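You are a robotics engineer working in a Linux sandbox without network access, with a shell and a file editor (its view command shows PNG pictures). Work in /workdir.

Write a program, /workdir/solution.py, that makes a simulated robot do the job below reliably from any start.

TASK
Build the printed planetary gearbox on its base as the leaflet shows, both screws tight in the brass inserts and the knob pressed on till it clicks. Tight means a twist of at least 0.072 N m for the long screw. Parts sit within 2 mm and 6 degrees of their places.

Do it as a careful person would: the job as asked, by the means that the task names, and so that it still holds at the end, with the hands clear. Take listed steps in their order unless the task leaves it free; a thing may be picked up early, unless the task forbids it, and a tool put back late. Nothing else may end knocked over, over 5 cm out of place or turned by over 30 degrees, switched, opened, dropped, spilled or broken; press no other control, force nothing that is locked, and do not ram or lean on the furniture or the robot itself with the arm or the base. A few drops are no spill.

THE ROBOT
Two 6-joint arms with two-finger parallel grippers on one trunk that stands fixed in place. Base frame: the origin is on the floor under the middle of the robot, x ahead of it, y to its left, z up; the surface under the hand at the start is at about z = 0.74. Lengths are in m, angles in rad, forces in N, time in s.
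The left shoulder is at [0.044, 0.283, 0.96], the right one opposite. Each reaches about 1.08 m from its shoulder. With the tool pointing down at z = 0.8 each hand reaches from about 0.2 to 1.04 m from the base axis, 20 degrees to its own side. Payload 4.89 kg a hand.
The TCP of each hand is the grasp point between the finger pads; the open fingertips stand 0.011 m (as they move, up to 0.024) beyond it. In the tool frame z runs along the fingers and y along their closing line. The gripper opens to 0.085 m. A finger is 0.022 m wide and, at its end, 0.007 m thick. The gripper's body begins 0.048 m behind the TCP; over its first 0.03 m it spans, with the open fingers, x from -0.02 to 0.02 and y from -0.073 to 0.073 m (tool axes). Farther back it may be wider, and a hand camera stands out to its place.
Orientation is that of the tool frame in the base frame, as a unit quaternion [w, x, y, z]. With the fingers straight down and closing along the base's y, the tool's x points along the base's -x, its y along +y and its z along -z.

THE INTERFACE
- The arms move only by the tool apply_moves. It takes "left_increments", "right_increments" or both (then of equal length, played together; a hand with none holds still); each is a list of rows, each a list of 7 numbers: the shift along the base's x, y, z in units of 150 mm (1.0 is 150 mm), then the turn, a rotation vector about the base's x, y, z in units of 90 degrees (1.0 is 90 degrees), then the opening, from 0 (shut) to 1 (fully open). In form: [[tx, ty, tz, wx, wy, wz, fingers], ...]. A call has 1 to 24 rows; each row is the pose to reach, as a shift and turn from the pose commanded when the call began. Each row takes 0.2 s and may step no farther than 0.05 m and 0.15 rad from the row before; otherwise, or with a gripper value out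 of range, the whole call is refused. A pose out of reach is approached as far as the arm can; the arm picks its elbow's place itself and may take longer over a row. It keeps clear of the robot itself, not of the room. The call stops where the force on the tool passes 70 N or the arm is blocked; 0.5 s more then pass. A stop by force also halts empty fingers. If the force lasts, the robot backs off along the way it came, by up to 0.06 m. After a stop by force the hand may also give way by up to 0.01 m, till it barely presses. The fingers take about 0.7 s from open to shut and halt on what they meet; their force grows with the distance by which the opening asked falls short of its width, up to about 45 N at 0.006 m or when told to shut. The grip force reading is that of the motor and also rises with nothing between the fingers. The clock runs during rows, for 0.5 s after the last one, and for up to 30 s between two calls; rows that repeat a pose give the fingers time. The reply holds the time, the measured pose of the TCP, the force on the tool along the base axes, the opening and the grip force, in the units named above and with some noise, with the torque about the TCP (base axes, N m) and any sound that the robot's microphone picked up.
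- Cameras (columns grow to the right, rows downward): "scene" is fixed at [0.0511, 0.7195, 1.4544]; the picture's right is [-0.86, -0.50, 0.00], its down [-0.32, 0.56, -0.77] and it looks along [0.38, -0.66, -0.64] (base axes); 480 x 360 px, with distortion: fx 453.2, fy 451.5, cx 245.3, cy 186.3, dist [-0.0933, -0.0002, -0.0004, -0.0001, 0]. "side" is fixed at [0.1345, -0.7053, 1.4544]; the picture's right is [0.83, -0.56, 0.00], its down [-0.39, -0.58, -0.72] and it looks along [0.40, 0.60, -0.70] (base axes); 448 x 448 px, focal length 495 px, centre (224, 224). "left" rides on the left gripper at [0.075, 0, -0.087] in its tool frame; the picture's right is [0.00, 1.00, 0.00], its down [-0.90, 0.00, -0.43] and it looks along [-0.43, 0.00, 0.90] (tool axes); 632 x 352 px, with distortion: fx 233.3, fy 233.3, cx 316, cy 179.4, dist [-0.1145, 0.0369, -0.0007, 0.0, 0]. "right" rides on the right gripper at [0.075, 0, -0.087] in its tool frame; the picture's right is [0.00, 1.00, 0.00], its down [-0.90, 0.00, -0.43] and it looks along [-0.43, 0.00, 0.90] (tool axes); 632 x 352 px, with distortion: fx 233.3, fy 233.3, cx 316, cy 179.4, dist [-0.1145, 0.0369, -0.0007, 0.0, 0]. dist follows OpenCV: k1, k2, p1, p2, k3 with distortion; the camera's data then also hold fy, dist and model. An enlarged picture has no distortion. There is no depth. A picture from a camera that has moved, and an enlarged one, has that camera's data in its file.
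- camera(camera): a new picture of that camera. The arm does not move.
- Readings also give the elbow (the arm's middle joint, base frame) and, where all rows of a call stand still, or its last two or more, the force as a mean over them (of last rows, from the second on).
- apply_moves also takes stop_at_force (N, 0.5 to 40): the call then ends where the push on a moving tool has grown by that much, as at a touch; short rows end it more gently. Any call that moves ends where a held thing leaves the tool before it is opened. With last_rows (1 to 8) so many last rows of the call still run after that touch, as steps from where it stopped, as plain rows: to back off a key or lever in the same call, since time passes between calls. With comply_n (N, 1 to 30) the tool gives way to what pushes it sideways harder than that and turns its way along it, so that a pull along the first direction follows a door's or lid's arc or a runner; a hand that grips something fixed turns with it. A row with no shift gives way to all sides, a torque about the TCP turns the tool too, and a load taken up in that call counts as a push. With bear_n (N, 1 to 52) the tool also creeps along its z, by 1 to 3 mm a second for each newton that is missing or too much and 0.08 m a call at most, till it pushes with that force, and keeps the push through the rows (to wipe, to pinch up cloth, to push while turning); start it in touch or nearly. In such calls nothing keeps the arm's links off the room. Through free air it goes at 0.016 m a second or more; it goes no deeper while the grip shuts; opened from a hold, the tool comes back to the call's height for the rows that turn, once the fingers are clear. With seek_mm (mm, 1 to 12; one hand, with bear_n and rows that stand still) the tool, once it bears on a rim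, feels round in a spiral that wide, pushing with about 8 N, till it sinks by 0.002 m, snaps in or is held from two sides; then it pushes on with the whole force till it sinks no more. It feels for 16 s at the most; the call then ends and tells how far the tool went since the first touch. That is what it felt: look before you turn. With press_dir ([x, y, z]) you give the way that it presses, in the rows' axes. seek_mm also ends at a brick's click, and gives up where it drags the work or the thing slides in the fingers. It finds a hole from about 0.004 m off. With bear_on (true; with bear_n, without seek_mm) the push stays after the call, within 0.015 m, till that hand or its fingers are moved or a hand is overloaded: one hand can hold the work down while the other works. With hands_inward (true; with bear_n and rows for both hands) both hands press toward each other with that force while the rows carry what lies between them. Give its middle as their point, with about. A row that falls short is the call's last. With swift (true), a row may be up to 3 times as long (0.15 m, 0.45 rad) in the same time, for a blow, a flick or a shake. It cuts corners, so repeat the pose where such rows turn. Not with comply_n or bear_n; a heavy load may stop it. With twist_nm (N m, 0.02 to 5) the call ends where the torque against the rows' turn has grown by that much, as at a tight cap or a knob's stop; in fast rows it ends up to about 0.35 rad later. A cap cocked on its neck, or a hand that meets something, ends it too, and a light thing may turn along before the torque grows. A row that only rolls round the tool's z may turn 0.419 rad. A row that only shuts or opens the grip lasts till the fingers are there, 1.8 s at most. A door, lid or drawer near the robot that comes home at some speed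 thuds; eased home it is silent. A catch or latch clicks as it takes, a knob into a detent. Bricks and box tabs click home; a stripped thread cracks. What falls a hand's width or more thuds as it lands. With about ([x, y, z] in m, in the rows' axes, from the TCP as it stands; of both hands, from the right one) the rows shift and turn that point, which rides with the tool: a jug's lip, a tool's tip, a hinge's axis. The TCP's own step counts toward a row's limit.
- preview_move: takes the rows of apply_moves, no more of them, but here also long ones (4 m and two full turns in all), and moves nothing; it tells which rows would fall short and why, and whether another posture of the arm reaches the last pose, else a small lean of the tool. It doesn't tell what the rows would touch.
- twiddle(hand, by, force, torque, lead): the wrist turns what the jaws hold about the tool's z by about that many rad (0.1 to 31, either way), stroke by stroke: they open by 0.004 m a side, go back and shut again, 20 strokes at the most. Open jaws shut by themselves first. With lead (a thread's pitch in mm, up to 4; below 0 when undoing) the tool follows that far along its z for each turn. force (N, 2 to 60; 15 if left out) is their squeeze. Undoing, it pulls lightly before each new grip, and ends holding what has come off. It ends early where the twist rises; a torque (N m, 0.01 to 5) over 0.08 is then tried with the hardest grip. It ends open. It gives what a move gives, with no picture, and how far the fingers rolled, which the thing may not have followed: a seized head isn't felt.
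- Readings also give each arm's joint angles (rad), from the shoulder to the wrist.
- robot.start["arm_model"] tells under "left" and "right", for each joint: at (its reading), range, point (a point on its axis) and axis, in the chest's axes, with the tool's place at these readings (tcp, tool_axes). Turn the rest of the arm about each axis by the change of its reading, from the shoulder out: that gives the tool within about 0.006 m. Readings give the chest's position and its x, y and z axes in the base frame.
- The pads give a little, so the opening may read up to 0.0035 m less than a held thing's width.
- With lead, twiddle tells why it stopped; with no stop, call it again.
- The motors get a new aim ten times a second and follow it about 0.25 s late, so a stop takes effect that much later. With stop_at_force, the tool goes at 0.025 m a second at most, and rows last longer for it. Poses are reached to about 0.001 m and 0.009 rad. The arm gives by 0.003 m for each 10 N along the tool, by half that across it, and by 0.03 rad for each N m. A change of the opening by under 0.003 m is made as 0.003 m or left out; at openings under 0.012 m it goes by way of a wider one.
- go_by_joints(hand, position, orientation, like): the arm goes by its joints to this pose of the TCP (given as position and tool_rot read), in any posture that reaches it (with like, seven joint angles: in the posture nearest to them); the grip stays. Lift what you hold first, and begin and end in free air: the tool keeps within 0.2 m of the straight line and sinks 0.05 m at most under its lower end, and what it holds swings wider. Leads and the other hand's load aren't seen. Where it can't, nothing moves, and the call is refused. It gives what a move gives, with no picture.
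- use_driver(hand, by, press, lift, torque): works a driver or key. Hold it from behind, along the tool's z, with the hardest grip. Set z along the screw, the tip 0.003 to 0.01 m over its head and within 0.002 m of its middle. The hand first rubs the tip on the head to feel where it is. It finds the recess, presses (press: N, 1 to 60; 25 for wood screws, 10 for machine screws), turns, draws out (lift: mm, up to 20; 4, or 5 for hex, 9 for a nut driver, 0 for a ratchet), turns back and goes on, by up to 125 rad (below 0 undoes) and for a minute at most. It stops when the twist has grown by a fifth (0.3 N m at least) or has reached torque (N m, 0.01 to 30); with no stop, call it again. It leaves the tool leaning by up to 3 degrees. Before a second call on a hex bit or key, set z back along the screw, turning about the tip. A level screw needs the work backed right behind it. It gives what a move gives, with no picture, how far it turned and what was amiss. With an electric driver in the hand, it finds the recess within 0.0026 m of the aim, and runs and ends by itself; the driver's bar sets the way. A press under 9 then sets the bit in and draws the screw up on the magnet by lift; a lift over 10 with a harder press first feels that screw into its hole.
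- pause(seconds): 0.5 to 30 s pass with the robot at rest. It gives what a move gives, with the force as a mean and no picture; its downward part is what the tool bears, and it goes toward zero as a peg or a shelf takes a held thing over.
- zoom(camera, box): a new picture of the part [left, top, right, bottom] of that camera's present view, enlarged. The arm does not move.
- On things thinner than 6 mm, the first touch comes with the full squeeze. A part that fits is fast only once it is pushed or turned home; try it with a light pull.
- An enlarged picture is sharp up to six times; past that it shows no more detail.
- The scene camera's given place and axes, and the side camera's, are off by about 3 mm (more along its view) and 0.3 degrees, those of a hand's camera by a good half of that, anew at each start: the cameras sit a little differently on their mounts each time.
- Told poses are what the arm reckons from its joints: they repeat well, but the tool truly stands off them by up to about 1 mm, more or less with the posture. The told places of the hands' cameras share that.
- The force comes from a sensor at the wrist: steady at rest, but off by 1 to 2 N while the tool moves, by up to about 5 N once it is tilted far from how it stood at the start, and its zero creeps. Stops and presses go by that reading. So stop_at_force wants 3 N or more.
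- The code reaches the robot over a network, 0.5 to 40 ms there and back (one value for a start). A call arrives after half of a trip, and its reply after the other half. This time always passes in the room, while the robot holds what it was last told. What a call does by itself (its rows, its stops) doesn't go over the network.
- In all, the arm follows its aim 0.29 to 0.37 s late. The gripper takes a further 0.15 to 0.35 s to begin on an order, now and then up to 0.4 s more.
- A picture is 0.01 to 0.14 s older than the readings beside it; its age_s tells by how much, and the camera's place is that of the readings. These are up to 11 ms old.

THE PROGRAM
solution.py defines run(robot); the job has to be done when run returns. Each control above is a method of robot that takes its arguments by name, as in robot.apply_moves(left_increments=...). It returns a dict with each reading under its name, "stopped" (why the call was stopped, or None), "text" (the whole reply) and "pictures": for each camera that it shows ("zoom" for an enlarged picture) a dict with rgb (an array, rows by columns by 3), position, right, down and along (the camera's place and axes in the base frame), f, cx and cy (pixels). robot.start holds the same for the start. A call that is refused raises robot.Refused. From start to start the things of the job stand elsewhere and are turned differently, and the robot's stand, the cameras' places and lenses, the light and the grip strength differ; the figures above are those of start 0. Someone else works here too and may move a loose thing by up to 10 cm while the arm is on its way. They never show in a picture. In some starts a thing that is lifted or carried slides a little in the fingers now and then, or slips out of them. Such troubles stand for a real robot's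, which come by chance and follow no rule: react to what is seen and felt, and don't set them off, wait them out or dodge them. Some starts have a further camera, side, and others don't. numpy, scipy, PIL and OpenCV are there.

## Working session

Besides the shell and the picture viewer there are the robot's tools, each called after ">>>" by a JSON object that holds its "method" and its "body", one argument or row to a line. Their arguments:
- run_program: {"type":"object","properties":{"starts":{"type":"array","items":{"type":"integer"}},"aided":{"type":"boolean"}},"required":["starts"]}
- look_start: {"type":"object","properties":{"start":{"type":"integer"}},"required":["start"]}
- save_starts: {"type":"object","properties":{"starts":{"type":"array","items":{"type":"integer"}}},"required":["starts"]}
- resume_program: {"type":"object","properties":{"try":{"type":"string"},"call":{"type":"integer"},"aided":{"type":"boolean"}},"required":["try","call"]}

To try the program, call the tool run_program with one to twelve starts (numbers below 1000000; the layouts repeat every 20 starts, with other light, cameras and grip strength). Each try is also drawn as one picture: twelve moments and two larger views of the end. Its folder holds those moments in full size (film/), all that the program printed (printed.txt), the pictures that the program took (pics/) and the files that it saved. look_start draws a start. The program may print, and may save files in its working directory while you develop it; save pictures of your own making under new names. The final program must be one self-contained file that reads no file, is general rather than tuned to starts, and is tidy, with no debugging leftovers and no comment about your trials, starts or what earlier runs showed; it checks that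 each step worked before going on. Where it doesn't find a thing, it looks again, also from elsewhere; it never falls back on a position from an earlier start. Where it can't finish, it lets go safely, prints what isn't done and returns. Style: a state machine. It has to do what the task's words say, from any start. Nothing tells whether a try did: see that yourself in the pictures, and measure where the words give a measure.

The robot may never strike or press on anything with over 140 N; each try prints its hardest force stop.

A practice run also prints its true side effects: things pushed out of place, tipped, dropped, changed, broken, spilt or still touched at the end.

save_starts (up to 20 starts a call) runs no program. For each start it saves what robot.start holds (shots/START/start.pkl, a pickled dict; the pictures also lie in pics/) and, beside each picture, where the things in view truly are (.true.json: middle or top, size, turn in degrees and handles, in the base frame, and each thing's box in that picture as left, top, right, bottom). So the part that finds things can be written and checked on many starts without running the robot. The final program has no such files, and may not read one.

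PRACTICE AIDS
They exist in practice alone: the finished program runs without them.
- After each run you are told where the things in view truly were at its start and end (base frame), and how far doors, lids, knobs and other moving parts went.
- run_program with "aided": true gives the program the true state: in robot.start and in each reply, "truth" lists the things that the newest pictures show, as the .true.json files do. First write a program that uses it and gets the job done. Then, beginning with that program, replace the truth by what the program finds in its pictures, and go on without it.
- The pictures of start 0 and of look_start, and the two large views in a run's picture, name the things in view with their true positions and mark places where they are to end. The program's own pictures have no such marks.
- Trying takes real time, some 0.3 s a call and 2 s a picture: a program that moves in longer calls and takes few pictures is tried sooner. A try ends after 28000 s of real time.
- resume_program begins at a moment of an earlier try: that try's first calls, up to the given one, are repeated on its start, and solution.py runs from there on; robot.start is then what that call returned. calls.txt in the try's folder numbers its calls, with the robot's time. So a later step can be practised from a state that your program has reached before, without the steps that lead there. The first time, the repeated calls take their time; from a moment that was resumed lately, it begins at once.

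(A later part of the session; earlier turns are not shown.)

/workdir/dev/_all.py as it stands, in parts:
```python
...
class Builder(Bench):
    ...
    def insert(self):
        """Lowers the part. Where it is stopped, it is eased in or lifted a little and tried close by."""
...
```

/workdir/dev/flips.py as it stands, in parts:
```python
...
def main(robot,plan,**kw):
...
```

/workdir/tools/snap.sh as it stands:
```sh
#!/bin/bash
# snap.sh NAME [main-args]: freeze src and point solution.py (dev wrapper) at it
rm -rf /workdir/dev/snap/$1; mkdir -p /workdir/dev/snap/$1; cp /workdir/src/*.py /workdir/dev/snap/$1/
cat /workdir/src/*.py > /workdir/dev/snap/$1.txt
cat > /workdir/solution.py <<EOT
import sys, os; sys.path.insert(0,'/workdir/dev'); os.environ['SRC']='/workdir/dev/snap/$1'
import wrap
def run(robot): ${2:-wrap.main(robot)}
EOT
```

```bash
cd /workdir && grep -B12 -A10 "slipped" runs/022_start44/log.txt | cut -c1-170 | tail -26; for r in 030_start114 030_start115 030_start110 029_start105; do grep -B4 "slipped" runs/$r/log.txt | cut -c1-150; done | head -50
```

```text
      go<take_survey       #106 r [ 574.80 -480.30 1119.70] yaw   -0.2 tilt  0.5 err  -0.2  -0.3  -0.3 F  -0.2  -0.1   0.3 w 85.3 
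      go<take_survey       #108 r [ 574.50 -249.50 1119.90] yaw   -0.2 tilt  0.5 err  -0.5   0.5  -0.1 F  -0.1  -0.0   0.3 w 85.3 
--
      #539 apply_moves: stops so far: 2, the hardest at 70 N
      #540 apply_moves: stops so far: 2, the hardest at 70 N
    measure_stack  #541 [ 413.24 -109.42  739.90] yaw   74.4 tilt  0.0 share 0.62  moved -0.00  0.87 -0.04
      #542 apply_moves: stops so far: 2, the hardest at 70 N
      go<steady            #542 l [ 376.20  -99.00  778.70] yaw  -15.6 tilt 34.5 err  -0.0   0.1   0.1 F   1.7  -0.0   0.2 w 73.9 
      #543 apply_moves: stops so far: 2, the hardest at 70 N
      go<steady            #543 l [ 376.40  -99.20  768.40] yaw  -15.6 tilt 34.5 err   0.2  -0.1   4.8 F   1.8   0.1   0.8 w 73.9 STOP
      #544 apply_moves: stops so far: 2, the hardest at 70 N
      bear<steady          #544 l [ 375.30  -99.80  768.50] yaw  -15.4 tilt 35.0 err  -0.9  -0.7   0.1 F   1.4   1.9  17.6 w 73.3 
== drive [the screws tightened and the driver back in its block] call 544 t=1082 real 3325 cpu 152
      #545 apply_moves: stops so far: 2, the hardest at 70 N | stopped in row 5 (left hand): the held thing left the tool; the commanded pose is now the measured one
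      go<travel            #545 r [ 440.10  -62.30 1060.10] yaw   89.8 tilt  1.3 err  -1.0  -0.1   0.3 F   0.3  -1.3  -1.9 w 44.1 STOP
the screws tightened and the driver back in its block: it slipped out of the fingers
== recover [the screws tightened and the driver back in its block] call 545 t=1085 real 3379 cpu 152
      #546 apply_moves: heard: thud | stops so far: 2, the hardest at 70 N
      set_fingers<recover  #546 r [ 440.10  -62.30 1059.90] yaw   89.8 tilt  1.3 err   0.0   0.0  -0.2 F   0.2  -1.4   0.3 w 54.0 
      #547 apply_moves: stops so far: 2, the hardest at 70 N | stopped in row 5 (left hand): the held thing left the tool; the commanded pose is now the measured one
      go<recover           #547 r [ 440.20  -61.70 1099.70] yaw   89.8 tilt  1.3 err  -0.0  -0.3  -0.4 F  -0.5   0.0   0.5 w 54.0 STOP
      #548 apply_moves: stops so far: 2, the hardest at 70 N | stopped in row 4 (left hand): the held thing left the tool; the commanded pose is now the measured one
      go<stop_steadying    #548 l [ 373.30  -98.50  783.00] yaw  -15.5 tilt 34.4 err  31.2  -7.8 -84.6 F   2.1   0.3   0.1 w 74.3 STOP
      #549 apply_moves: stops so far: 2, the hardest at 70 N
      #550 apply_moves: stops so far: 2, the hardest at 70 N
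      go<park              #550 l [ 351.30  680.70 1150.20] yaw   -0.2 tilt  0.7 err   1.3   0.7   0.2 F   0.2   1.0   0.7 w 74.3 
    grasp          #371 [ 571.39 -122.42  790.33] yaw   20.0 tilt  0.3 share 0.94  in tool  0.06  0.03  0.06 
== carry [the cover] call 371 t=663 real 1559 cpu 101
      #372 apply_moves: heard: thud | stopped in row 7 (left hand): the held thing left the tool; the commanded pose is now the measured one
      go<travel            #373 l [ 542.06  -79.12  909.44] yaw  -50.7 tilt  0.3 err 101.2 -149.2   0.2 F   0.2  -0.9   0.0 w 0.0 STOP
the cover: it slipped out of the fingers
--
    grasp          #393 [ 526.71  -71.49  780.35] yaw    1.9 tilt  0.0 share 0.93  in tool  0.06  0.04 -0.04 
== carry [the cover] call 393 t=713 real 1626 cpu 118
      #394 apply_moves: stopped in row 13 (left hand): the held thing left the tool; the commanded pose is now the measured one
      go<travel            #395 l [ 440.29   69.78  909.43] yaw   15.1 tilt  0.4 err  -0.6  -0.3  -0.1 F  -0.3  -0.5   0.1 w 0.0 STOP
the cover: it slipped out of the fingers
      go<pick              #98 r [ 464.63   81.04  767.39] yaw   20.3 tilt  0.0 err   0.2  -0.0  -0.1 F   0.1  -0.1   0.3 w 25.2 
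      set_fingers<pick     #99 r [ 464.63   81.04  767.39] yaw   20.3 tilt  0.0 err   0.2  -0.0  -0.1 F   0.1  -0.1   0.3 w 16.6 
      #100 apply_moves: stopped in row 6 (right hand): the held thing left the tool; the commanded pose is now the measured one
      go<rise              #100 r [ 464.23   80.74  805.39] yaw   20.3 tilt  0.2 err  -0.2  -0.3  -2.1 F   0.4  -0.5   0.0 w 0.0 STOP
planet 1 of stage 1: it slipped out of the fingers
--
      go<pick              #197 r [ 383.14 -341.02  822.39] yaw   18.4 tilt  0.4 err  -0.2   0.2   0.1 F   0.5  -0.2   0.7 w 12.9 
      set_fingers<pick     #198 r [ 383.14 -341.02  822.39] yaw   18.4 tilt  0.4 err  -0.2   0.2   0.1 F   0.4  -0.2   0.8 w 4.8 
      #199 apply_moves: stopped in row 7 (right hand): the held thing left the tool; the commanded pose is now the measured one
      go<rise              #199 r [ 382.94 -340.72  871.69] yaw   18.4 tilt  0.4 err  -0.4   0.5 -25.6 F   0.0  -0.2   0.2 w 0.0 STOP
dowel 2: it slipped out of the fingers
      go<pick              #290 r [ 344.67   11.45  768.21] yaw   17.0 tilt  0.2 err  -0.2   0.1   0.4 F   0.2   0.3   0.4 w 25.2 
      set_fingers<pick     #291 r [ 344.67   11.45  768.21] yaw   17.0 tilt  0.2 err  -0.2   0.1   0.4 F   0.2   0.3   0.5 w 17.2 
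      #292 apply_moves: stopped in row 8 (right hand): the held thing left the tool; the commanded pose is now the measured one
      go<rise              #292 r [ 344.67   11.55  807.11] yaw   17.0 tilt  0.2 err  -0.2   0.2  -0.7 F   0.0  -0.1  -0.1 w 0.0 STOP
planet 1 of stage 2: it slipped out of the fingers
--
    grasp          #432 [ 302.54  107.08  792.72] yaw   90.0 tilt  0.0 share 0.96  in tool -0.06 -0.10  0.11 
== carry [the bearing in the cover] call 432 t=798 real 1760 cpu 99
      #433 apply_moves: heard: thud | stopped in row 10 (left hand): the held thing left the tool; the commanded pose is now the measured one
      go<travel            #433 l [ 408.64   47.80  914.76] yaw   -3.8 tilt  0.1 err -49.4  27.3  -0.7 F   0.1   0.4  -0.6 w 19.2 STOP
the bearing in the cover: it slipped out of the fingers
      go<pick              #52 l [ 425.20  150.19  779.76] yaw  -14.1 tilt  0.1 err  -0.1  -0.0  -0.1 F  -0.3  -0.0   0.6 w 30.4 
      set_fingers<pick     #53 l [ 425.10  150.19  779.76] yaw  -14.1 tilt  0.1 err  -0.2  -0.0  -0.1 F  -0.2  -0.0   0.6 w 22.0 
      #54 apply_moves: stopped in row 7 (left hand): the held thing left the tool; the commanded pose is now the measured one
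      go<rise              #54 l [ 425.00  150.29  819.56] yaw  -14.1 tilt  0.5 err  -0.3   0.1  -0.3 F   0.1  -0.1  -0.2 w 18.8 STOP
the bearing in the base: it slipped out of the fingers
```

```bash
cd /workdir && tools/snap.sh 034 && cat > solution.py <<'EOF'
import sys, os; sys.path.insert(0,'/workdir/dev'); os.environ['SRC']='/workdir/dev/snap/034'
import flips
A=[5,6,7,12,14,16,17,18]
PLAN={130:(A,[14],[]),131:(A,[14],[]),132:(A,[14],[]),136:(A,[14],[]),143:(A,[],[]),
      133:([0,1,8,19],[1,8,19],[8,19]),134:([0,1,19,8],[1,8,19],[8,19]),135:([0,1,13,19],[1,13,19],[13,19])}
def run(robot): flips.main(robot,PLAN,limit=2700)
EOF
```

```text
(no output)
```

>>> {"method": "run_program", "body": {
  "starts": [130,131,132,133,134,135,136,143]
}}

```text
start 130: the program ran to its end; ended at 331 s after 161 calls; force stops 0; side effects: gear cover is still touched; picture: runs/034_start130/film.png
truly, at the start (base frame, m): gearbox base middle [0.435, 0.02, 0.755], turned -178.0 degrees; planet gear middle [0.371, 0.322, 0.746], turned 119.0 degrees; planet gear middle [0.315, 0.246, 0.752], turned -108.0 degrees; planet gear middle [0.344, 0.012, 0.746], turned 47.0 degrees; planet gear middle [0.243, 0.09, 0.746], turned 118.0 degrees; planet gear middle [0.518, 0.123, 0.746], turned -146.0 degrees; planet gear middle [0.434, 0.192, 0.746], turned 54.0 degrees; ball bearing middle [0.302, 0.107, 0.756], turned -90.0 degrees; ball bearing middle [0.358, 0.107, 0.756], turned -90.0 degrees; output carrier middle [0.268, -0.075, 0.757], turned 58.0 degrees; middle carrier middle [0.283, -0.362, 0.756], turned -80.0 degrees; sun gear middle [0.385, -0.095, 0.761], turned 162.0 degrees; dowel pin middle [0.358, -0.168, 0.785], turned -91.0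 degrees; dowel pin middle [0.357, -0.203, 0.785], turned -91.0 degrees; ring gear middle [0.513, 0.235, 0.752], turned -125.0 degrees; ring gear middle [0.26, 0.309, 0.752], turned -174.0 degrees
truly, at the end (base frame, m): gearbox base middle [0.433, 0.02, 0.755], turned -178.0 degrees; planet gear middle [0.371, 0.322, 0.746], turned 119.0 degrees; planet gear middle [0.315, 0.246, 0.752], turned -108.0 degrees; planet gear middle [0.344, 0.012, 0.746], turned 47.0 degrees; planet gear middle [0.243, 0.09, 0.746], turned 118.0 degrees; planet gear middle [0.518, 0.123, 0.746], turned -146.0 degrees; planet gear middle [0.434, 0.192, 0.746], turned 54.0 degrees; ball bearing middle [0.302, 0.107, 0.756], turned -90.0 degrees; ball bearing middle [0.358, 0.107, 0.756], turned -90.0 degrees; output carrier middle [0.268, -0.075, 0.757], turned 58.0 degrees; middle carrier middle [0.283, -0.362, 0.756], turned -80.0 degrees; sun gear middle [0.385, -0.095, 0.761], turned 162.0 degrees; dowel pin middle [0.455, 0.044, 0.789], turned -99.0 degrees; dowel pin middle [0.412, -0.003, 0.789], turned -77.0 degrees; ring gear middle [0.434, 0.02, 0.782], turned -88.0 degrees; ring gear middle [0.434, 0.021, 0.806], turned -178.0 degrees
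END index 4 calls 161 real 636 cpu 73 mem 287 TypeError("'NoneType' object is not subscriptable")

start 131: the program ran to its end; ended at 295 s after 142 calls; force stops 0; side effects: gear cover is still touched; picture: runs/034_start131/film.png
truly, at the start (base frame, m): gearbox base middle [0.398, -0.063, 0.755], turned -84.0 degrees; planet gear middle [0.472, 0.166, 0.746], turned 74.0 degrees; planet gear middle [0.31, -0.039, 0.746], turned 70.0 degrees; planet gear middle [0.444, 0.277, 0.746], turned 149.0 degrees; planet gear middle [0.427, 0.199, 0.746], turned -17.0 degrees; planet gear middle [0.312, -0.117, 0.746], turned 72.0 degrees; planet gear middle [0.327, 0.152, 0.752], turned -172.0 degrees; ball bearing middle [0.278, 0.055, 0.756], turned -97.0 degrees; ball bearing middle [0.333, 0.048, 0.756], turned -97.0 degrees; output carrier middle [0.256, -0.081, 0.757], turned 104.0 degrees; middle carrier middle [0.238, -0.369, 0.756], turned 128.0 degrees; sun gear middle [0.226, -0.284, 0.761], turned 82.0 degrees; dowel pin middle [0.363, -0.175, 0.785], turned -88.0 degrees; dowel pin middle [0.364, -0.21, 0.785], turned -88.0 degrees; ring gear middle [0.526, -0.009, 0.752], turned -105.0 degrees; ring gear middle [0.463, 0.095, 0.752], turned 173.0 degrees
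truly, at the end (base frame, m): gearbox base middle [0.398, -0.063, 0.755], turned -84.0 degrees; planet gear middle [0.472, 0.166, 0.746], turned 74.0 degrees; planet gear middle [0.31, -0.039, 0.746], turned 70.0 degrees; planet gear middle [0.444, 0.277, 0.746], turned 149.0 degrees; planet gear middle [0.427, 0.199, 0.746], turned -17.0 degrees; planet gear middle [0.312, -0.117, 0.746], turned 72.0 degrees; planet gear middle [0.327, 0.152, 0.752], turned -172.0 degrees; ball bearing middle [0.278, 0.055, 0.756], turned -97.0 degrees; ball bearing middle [0.333, 0.048, 0.756], turned -97.0 degrees; output carrier middle [0.256, -0.081, 0.757], turned 104.0 degrees; middle carrier middle [0.238, -0.369, 0.756], turned 128.0 degrees; sun gear middle [0.226, -0.284, 0.761], turned 82.0 degrees; dowel pin middle [0.423, -0.083, 0.789], turned -77.0 degrees; ring gear middle [0.398, -0.064, 0.782], turned -84.0 degrees; ring gear middle [0.398, -0.064, 0.806], turned -174.0 degrees; gearbox cover middle [0.545, -0.135, 0.793], turned -98.0 degrees
END index 4 calls 142 real 560 cpu 74 mem 286 TypeError("'NoneType' object is not subscriptable")

start 132: the program ran to its end; ended at 308 s after 142 calls; force stops 0; side effects: gear cover is still touched; picture: runs/034_start132/film.png
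truly, at the start (base frame, m): gearbox base middle [0.555, -0.147, 0.755], turned 174.0 degrees; planet gear middle [0.281, -0.034, 0.746], turned 97.0 degrees; planet gear middle [0.53, -0.013, 0.746], turned -114.0 degrees; planet gear middle [0.357, -0.108, 0.746], turned -176.0 degrees; planet gear middle [0.267, -0.147, 0.746], turned 32.0 degrees; planet gear middle [0.344, -0.201, 0.746], turned -101.0 degrees; planet gear middle [0.494, 0.203, 0.746], turned -38.0 degrees; ball bearing middle [0.352, 0.007, 0.756], turned -90.0 degrees; ball bearing middle [0.408, 0.007, 0.756], turned -90.0 degrees; output carrier middle [0.403, -0.448, 0.757], turned 155.0 degrees; middle carrier middle [0.423, -0.112, 0.756], turned -87.0 degrees; sun gear middle [0.28, -0.421, 0.761], turned -141.0 degrees; dowel pin middle [0.41, -0.25, 0.785], turned -90.0 degrees; dowel pin middle [0.41, -0.285, 0.785], turned -90.0 degrees; ring gear middle [0.495, 0.084, 0.752], turned 43.0 degrees; ring gear middle [0.602, 0.181, 0.752], turned -77.0 degrees
truly, at the end (base frame, m): gearbox base middle [0.555, -0.147, 0.755], turned 174.0 degrees; planet gear middle [0.281, -0.034, 0.746], turned 97.0 degrees; planet gear middle [0.53, -0.013, 0.746], turned -114.0 degrees; planet gear middle [0.357, -0.108, 0.746], turned -176.0 degrees; planet gear middle [0.267, -0.147, 0.746], turned 32.0 degrees; planet gear middle [0.344, -0.201, 0.746], turned -101.0 degrees; planet gear middle [0.494, 0.203, 0.746], turned -38.0 degrees; ball bearing middle [0.352, 0.007, 0.756], turned -90.0 degrees; ball bearing middle [0.408, 0.007, 0.756], turned -90.0 degrees; output carrier middle [0.403, -0.448, 0.757], turned 155.0 degrees; middle carrier middle [0.423, -0.112, 0.756], turned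 -87.0 degrees; sun gear middle [0.28, -0.421, 0.761], turned -141.0 degrees; dowel pin middle [0.53, -0.166, 0.789], turned -89.0 degrees; dowel pin middle [0.579, -0.127, 0.789], turned -74.0 degrees; ring gear middle [0.555, -0.147, 0.782], turned 84.0 degrees; ring gear middle [0.555, -0.147, 0.806], turned -96.0 degrees
END index 4 calls 142 real 567 cpu 72 mem 293 TypeError("'NoneType' object is not subscriptable")

start 133: the program ran to its end; ended at 194 s after 81 calls; force stops 0; side effects: gear output is still touched; picture: runs/034_start133/film.png
truly, at the start (base frame, m): gearbox base middle [0.462, -0.021, 0.755], turned -5.0 degrees; planet gear middle [0.23, 0.094, 0.746], turned -46.0 degrees; planet gear middle [0.348, -0.105, 0.746], turned 136.0 degrees; planet gear middle [0.489, -0.118, 0.746], turned 32.0 degrees; planet gear middle [0.518, 0.222, 0.746], turned 153.0 degrees; planet gear middle [0.557, -0.174, 0.746], turned 80.0 degrees; planet gear middle [0.494, 0.097, 0.746], turned -101.0 degrees; ball bearing middle [0.301, 0.01, 0.756], turned -84.0 degrees; ball bearing middle [0.357, 0.016, 0.756], turned -84.0 degrees; output carrier middle [0.252, -0.392, 0.757], turned -2.0 degrees; middle carrier middle [0.323, -0.44, 0.756], turned -46.0 degrees; sun gear middle [0.219, -0.305, 0.761], turned -30.0 degrees; dowel pin middle [0.386, -0.236, 0.785], turned -93.0 degrees; dowel pin middle [0.385, -0.271, 0.785], turned -93.0 degrees; ring gear middle [0.287, -0.122, 0.752], turned 1.0 degrees; ring gear middle [0.604, 0.154, 0.752], turned -112.0 degrees
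truly, at the end (base frame, m): gearbox base middle [0.462, -0.021, 0.755], turned -5.0 degrees; planet gear middle [0.23, 0.094, 0.746], turned -46.0 degrees; planet gear middle [0.348, -0.105, 0.746], turned 136.0 degrees; planet gear middle [0.489, -0.118, 0.746], turned 32.0 degrees; planet gear middle [0.518, 0.222, 0.746], turned 153.0 degrees; planet gear middle [0.557, -0.174, 0.746], turned 80.0 degrees; planet gear middle [0.494, 0.097, 0.746], turned -101.0 degrees; ball bearing middle [0.301, 0.01, 0.756], turned -84.0 degrees; ball bearing middle [0.462, -0.021, 0.769], turned -82.0 degrees; output carrier middle [0.252, -0.392, 0.797], turned -2.0 degrees; middle carrier middle [0.323, -0.44, 0.756], turned -46.0 degrees; sun gear middle [0.219, -0.305, 0.761], turned -30.0 degrees; dowel pin middle [0.386, -0.236, 0.785], turned -93.0 degrees; dowel pin middle [0.385, -0.271, 0.785], turned -93.0 degrees; ring gear middle [0.287, -0.122, 0.752], turned 1.0 degrees; ring gear middle [0.604, 0.154, 0.752], turned -112.0 degrees
END index 1 calls 81 real 383 cpu 63 mem 284 TypeError("'NoneType' object is not subscriptable")

start 134: the program ran to its end; ended at 190 s after 79 calls; force stops 0; side effects: gear output is still touched; picture: runs/034_start134/film.png
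truly, at the start (base frame, m): gearbox base middle [0.402, 0.06, 0.755], turned 15.0 degrees; planet gear middle [0.514, 0.405, 0.746], turned -20.0 degrees; planet gear middle [0.631, 0.108, 0.746], turned 126.0 degrees; planet gear middle [0.664, 0.15, 0.746], turned -112.0 degrees; planet gear middle [0.53, 0.038, 0.746], turned 128.0 degrees; planet gear middle [0.322, 0.307, 0.746], turned -112.0 degrees; planet gear middle [0.551, 0.128, 0.746], turned 109.0 degrees; ball bearing middle [0.402, 0.157, 0.756], turned -90.0 degrees; ball bearing middle [0.458, 0.157, 0.756], turned -90.0 degrees; output carrier middle [0.406, -0.061, 0.757], turned 167.0 degrees; middle carrier middle [0.618, 0.027, 0.756], turned 124.0 degrees; sun gear middle [0.331, -0.161, 0.761], turned -106.0 degrees; dowel pin middle [0.471, -0.138, 0.785], turned -89.0 degrees; dowel pin middle [0.471, -0.173, 0.785], turned -89.0 degrees; ring gear middle [0.645, 0.3, 0.752], turned 137.0 degrees; ring gear middle [0.547, 0.266, 0.752], turned -80.0 degrees
truly, at the end (base frame, m): gearbox base middle [0.402, 0.06, 0.755], turned 15.0 degrees; planet gear middle [0.514, 0.405, 0.746], turned -20.0 degrees; planet gear middle [0.631, 0.108, 0.746], turned 126.0 degrees; planet gear middle [0.664, 0.15, 0.746], turned -112.0 degrees; planet gear middle [0.53, 0.038, 0.746], turned 128.0 degrees; planet gear middle [0.322, 0.307, 0.746], turned -112.0 degrees; planet gear middle [0.551, 0.128, 0.746], turned 109.0 degrees; ball bearing middle [0.402, 0.157, 0.756], turned -90.0 degrees; ball bearing middle [0.402, 0.06, 0.769], turned -90.0 degrees; output carrier middle [0.406, -0.061, 0.797], turned 167.0 degrees; middle carrier middle [0.618, 0.027, 0.756], turned 124.0 degrees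; sun gear middle [0.331, -0.161, 0.761], turned -106.0 degrees; dowel pin middle [0.471, -0.138, 0.785], turned -89.0 degrees; dowel pin middle [0.471, -0.173, 0.785], turned -89.0 degrees; ring gear middle [0.645, 0.3, 0.752], turned 137.0 degrees; ring gear middle [0.547, 0.266, 0.752], turned -80.0 degrees
END index 1 calls 79 real 396 cpu 72 mem 289 TypeError("'NoneType' object is not subscriptable")

start 135: the program ran to its end; ended at 205 s after 86 calls; force stops 0; side effects: gear output is still touched; picture: runs/034_start135/film.png
truly, at the start (base frame, m): gearbox base middle [0.414, -0.178, 0.755], turned -104.0 degrees; planet gear middle [0.491, -0.06, 0.746], turned 75.0 degrees; planet gear middle [0.428, 0.043, 0.746], turned 77.0 degrees; planet gear middle [0.47, 0.012, 0.746], turned -28.0 degrees; planet gear middle [0.224, -0.023, 0.746], turned -169.0 degrees; planet gear middle [0.464, 0.081, 0.746], turned -175.0 degrees; planet gear middle [0.403, -0.077, 0.746], turned -106.0 degrees; ball bearing middle [0.29, -0.014, 0.756], turned -94.0 degrees; ball bearing middle [0.346, -0.018, 0.756], turned -94.0 degrees; output carrier middle [0.268, -0.495, 0.757], turned 159.0 degrees; middle carrier middle [0.552, -0.295, 0.756], turned 136.0 degrees; sun gear middle [0.45, -0.453, 0.761], turned -40.0 degrees; dowel pin middle [0.38, -0.306, 0.785], turned -87.0 degrees; dowel pin middle [0.382, -0.341, 0.785], turned -87.0 degrees; ring gear middle [0.544, -0.185, 0.752], turned 40.0 degrees; ring gear middle [0.271, -0.113, 0.752], turned -150.0 degrees
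truly, at the end (base frame, m): gearbox base middle [0.414, -0.178, 0.755], turned -104.0 degrees; planet gear middle [0.491, -0.06, 0.746], turned 75.0 degrees; planet gear middle [0.428, 0.043, 0.746], turned 77.0 degrees; planet gear middle [0.47, 0.012, 0.746], turned -28.0 degrees; planet gear middle [0.224, -0.023, 0.746], turned -169.0 degrees; planet gear middle [0.464, 0.081, 0.746], turned -175.0 degrees; planet gear middle [0.403, -0.077, 0.746], turned -106.0 degrees; ball bearing middle [0.29, -0.014, 0.756], turned -94.0 degrees; ball bearing middle [0.414, -0.178, 0.769], turned -87.0 degrees; output carrier middle [0.268, -0.495, 0.797], turned 159.0 degrees; middle carrier middle [0.552, -0.295, 0.756], turned 136.0 degrees; sun gear middle [0.45, -0.453, 0.761], turned -40.0 degrees; dowel pin middle [0.38, -0.306, 0.785], turned -87.0 degrees; dowel pin middle [0.382, -0.341, 0.785], turned -87.0 degrees; ring gear middle [0.544, -0.185, 0.752], turned 40.0 degrees; ring gear middle [0.271, -0.113, 0.752], turned -150.0 degrees
END index 1 calls 86 real 423 cpu 68 mem 283 TypeError("'NoneType' object is not subscriptable")

start 136: the program ran to its end; ended at 311 s after 141 calls; force stops 0; side effects: gear cover is still touched; picture: runs/034_start136/film.png
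truly, at the start (base frame, m): gearbox base middle [0.498, -0.016, 0.755], turned 52.0 degrees; planet gear middle [0.45, 0.091, 0.746], turned -90.0 degrees; planet gear middle [0.41, 0.096, 0.746], turned -86.0 degrees; planet gear middle [0.308, 0.157, 0.746], turned 126.0 degrees; planet gear middle [0.446, -0.16, 0.746], turned 113.0 degrees; planet gear middle [0.332, -0.194, 0.746], turned -107.0 degrees; planet gear middle [0.248, 0.15, 0.746], turned 30.0 degrees; ball bearing middle [0.255, -0.086, 0.756], turned -86.0 degrees; ball bearing middle [0.311, -0.082, 0.756], turned -86.0 degrees; output carrier middle [0.549, -0.434, 0.757], turned 11.0 degrees; middle carrier middle [0.232, -0.315, 0.756], turned -91.0 degrees; sun gear middle [0.487, -0.359, 0.761], turned -73.0 degrees; dowel pin middle [0.377, -0.293, 0.785], turned -99.0 degrees; dowel pin middle [0.372, -0.328, 0.785], turned -99.0 degrees; ring gear middle [0.259, -0.178, 0.752], turned -78.0 degrees; ring gear middle [0.521, 0.155, 0.752], turned 7.0 degrees
truly, at the end (base frame, m): gearbox base middle [0.498, -0.016, 0.755], turned 52.0 degrees; planet gear middle [0.45, 0.091, 0.746], turned -90.0 degrees; planet gear middle [0.41, 0.096, 0.746], turned -86.0 degrees; planet gear middle [0.446, -0.16, 0.746], turned 113.0 degrees; planet gear middle [0.332, -0.194, 0.746], turned -107.0 degrees; planet gear middle [0.248, 0.15, 0.746], turned 30.0 degrees; ball bearing middle [0.255, -0.086, 0.756], turned -86.0 degrees; ball bearing middle [0.311, -0.082, 0.756], turned -86.0 degrees; output carrier middle [0.549, -0.434, 0.757], turned 11.0 degrees; middle carrier middle [0.232, -0.315, 0.756], turned -91.0 degrees; sun gear middle [0.487, -0.359, 0.761], turned -73.0 degrees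; dowel pin middle [0.494, 0.016, 0.789], turned -91.0 degrees; dowel pin middle [0.502, -0.048, 0.789], turned -104.0 degrees; ring gear middle [0.499, -0.016, 0.782], turned -128.0 degrees; ring gear middle [0.499, -0.016, 0.806], turned 52.0 degrees; gearbox cover middle [0.47, -0.266, 0.794], turned -110.0 degrees
END index 4 calls 141 real 588 cpu 73 mem 285 TypeError("'NoneType' object is not subscriptable")

start 143: the program ran to its end; ended at 531 s after 270 calls; force stops 0; side effects: none; picture: runs/034_start143/film.png
truly, at the start (base frame, m): gearbox base middle [0.538, 0.03, 0.755], turned -8.0 degrees; planet gear middle [0.567, 0.125, 0.746], turned 79.0 degrees; planet gear middle [0.457, 0.162, 0.746], turned -92.0 degrees; planet gear middle [0.44, 0.226, 0.746], turned -101.0 degrees; planet gear middle [0.456, 0.354, 0.746], turned 102.0 degrees; planet gear middle [0.315, 0.359, 0.746], turned -38.0 degrees; planet gear middle [0.422, 0.004, 0.746], turned -35.0 degrees; ball bearing middle [0.284, 0.145, 0.756], turned -98.0 degrees; ball bearing middle [0.34, 0.137, 0.756], turned -98.0 degrees; output carrier middle [0.476, -0.111, 0.757], turned 149.0 degrees; middle carrier middle [0.305, -0.191, 0.756], turned -81.0 degrees; sun gear middle [0.572, -0.218, 0.761], turned -151.0 degrees; dowel pin middle [0.388, -0.048, 0.785], turned -81.0 degrees; dowel pin middle [0.394, -0.083, 0.785], turned -81.0 degrees; ring gear middle [0.341, 0.025, 0.752], turned 11.0 degrees; ring gear middle [0.603, 0.344, 0.752], turned 167.0 degrees
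truly, at the end (base frame, m): gearbox base middle [0.54, 0.031, 0.755], turned -9.0 degrees; planet gear middle [0.567, 0.125, 0.746], turned 79.0 degrees; planet gear middle [0.457, 0.162, 0.746], turned -92.0 degrees; planet gear middle [0.44, 0.226, 0.746], turned -101.0 degrees; planet gear middle [0.456, 0.354, 0.746], turned 102.0 degrees; planet gear middle [0.315, 0.359, 0.746], turned -38.0 degrees; planet gear middle [0.422, 0.004, 0.746], turned -35.0 degrees; ball bearing middle [0.284, 0.145, 0.756], turned -98.0 degrees; ball bearing middle [0.34, 0.137, 0.756], turned -98.0 degrees; output carrier middle [0.476, -0.111, 0.757], turned 149.0 degrees; middle carrier middle [0.305, -0.191, 0.756], turned -81.0 degrees; sun gear middle [0.572, -0.218, 0.761], turned -151.0 degrees; dowel pin middle [0.514, 0.011, 0.789], turned -74.0 degrees; dowel pin middle [0.565, 0.049, 0.789], turned -65.0 degrees; ring gear middle [0.54, 0.03, 0.782], turned 81.0 degrees; ring gear middle [0.54, 0.03, 0.806], turned -99.0 degrees
END index 8 calls 270 real 1333 cpu 80 mem 282
```

```bash
cd /workdir; cat solution.py; cat dev/flips.py; ls runs | tail -30; cat tools/snap.sh
```

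```text
import sys, os; sys.path.insert(0,'/workdir/dev'); os.environ['SRC']='/workdir/dev/snap/034'
import flips
A=[5,6,7,12,14,16,17,18]
PLAN={130:(A,[14],[]),131:(A,[14],[]),132:(A,[14],[]),136:(A,[14],[]),143:(A,[],[]),
      133:([0,1,8,19],[1,8,19],[8,19]),134:([0,1,19,8],[1,8,19],[8,19]),135:([0,1,13,19],[1,13,19],[13,19])}
def run(robot): flips.main(robot,PLAN,limit=2700)
"""practice on a short list of steps; some parts are first laid down turned over on purpose"""
import sys,os; sys.path.insert(0,'/workdir/dev')
import wrap as W
from dv import G,np
from gearbox import *
def topple(B):
    styles=G.grip_styles
    G.grip_styles=lambda kind:[(c-10*np.arccos(-t[2,2])*1.5+15,t) for c,t in styles(kind) if 0.75<np.arccos(-t[2,2])<1.05]
    old=G.grip_styles; G.grip_styles=lambda kind:sorted(old(kind),key=lambda s:s[0])
    try:
        B.choose(); print('TOPPLE plan',B.hand.name,W.show(B.approach@DOWN)); B.pick()
    finally: G.grip_styles=styles
    hand,part=B.hand,B.part
    frame=hand.grasp@spin(np.arctan2(-hand.grasp[1,0],hand.grasp[1,1])); leaning=np.arctan2(-frame[2,0],-frame[2,2])
    goals=[spin(yaw)@lean(np.copysign(t,leaning))@inverse(frame)@hand.grasp for t in np.arange(1.7,2.3,0.1) for yaw in np.arange(12)*np.pi/6]
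    goals=[shift(z=TABLE-carry(g,part.kind.hull)[:,2].min())@g for g in goals]
    options=[B.best_goal([shift(*s[:2])@g for g in goals],0.02,lambda g:9*(2.3-tilt_of(g))) for s in B.relief().free_spots((0.42,0.05*hand.side),4)]
    c,goal,early=min(options,key=lambda o:o[0]); print('TOPPLE to',W.show(goal),c,early)
    B.lower_to(goal,early); part.lost=True
def main(robot,plan,**kw):
    N=int(os.getcwd().split('start')[-1]); keep,flips,away=plan[N]
    steps=[G.STEPS[i] for i in keep]; flips={keep.index(i) for i in flips}; away={keep.index(i) for i in away}
    find=G.Builder.find_things; full=list(G.STEPS); survey=G.Builder.survey; choose=G.Builder.choose; insert=G.Builder.insert
    def new_survey(B):
        G.STEPS[:]=full; out=survey(B); G.STEPS[:]=steps; return out
    def new_choose(B):
        if B.index in flips:
            flips.discard(B.index); topple(B)
        return choose(B)
    def new_insert(B):
        if B.index not in away: return insert(B)
        print('UPRIGHT in hand',W.show(B.hand.held)); B.set_down(); B.loose.remove(B.part); B.fixtures[B.index]=B.part; return 'advance'
    G.Builder.survey=new_survey; G.Builder.choose=new_choose; G.Builder.insert=new_insert
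    G.Builder.check_screws=lambda B:(B.look_at(B.deck().top,0.8,0.04,-0.01),B.measure_stack(B.hand),'advance')[-1]
    W.main(robot,**kw)
029_start104
029_start105
029_start106
029_start107
030_start108
030_start109
030_start110
030_start111
030_start112
030_start113
030_start114
030_start115
031_start112
032_start112
033_start116
033_start117
033_start118
033_start119
033_start120
033_start121
033_start122
033_start123
034_start130
034_start131
034_start132
034_start133
034_start134
034_start135
034_start136
034_start143
#!/bin/bash
# snap.sh NAME [main-args]: freeze src and point solution.py (dev wrapper) at it
rm -rf /workdir/dev/snap/$1; mkdir -p /workdir/dev/snap/$1; cp /workdir/src/*.py /workdir/dev/snap/$1/
cat /workdir/src/*.py > /workdir/dev/snap/$1.txt
cat > /workdir/solution.py <<EOT
import sys, os; sys.path.insert(0,'/workdir/dev'); os.environ['SRC']='/workdir/dev/snap/$1'
import wrap
def run(robot): ${2:-wrap.main(robot)}
EOT
```

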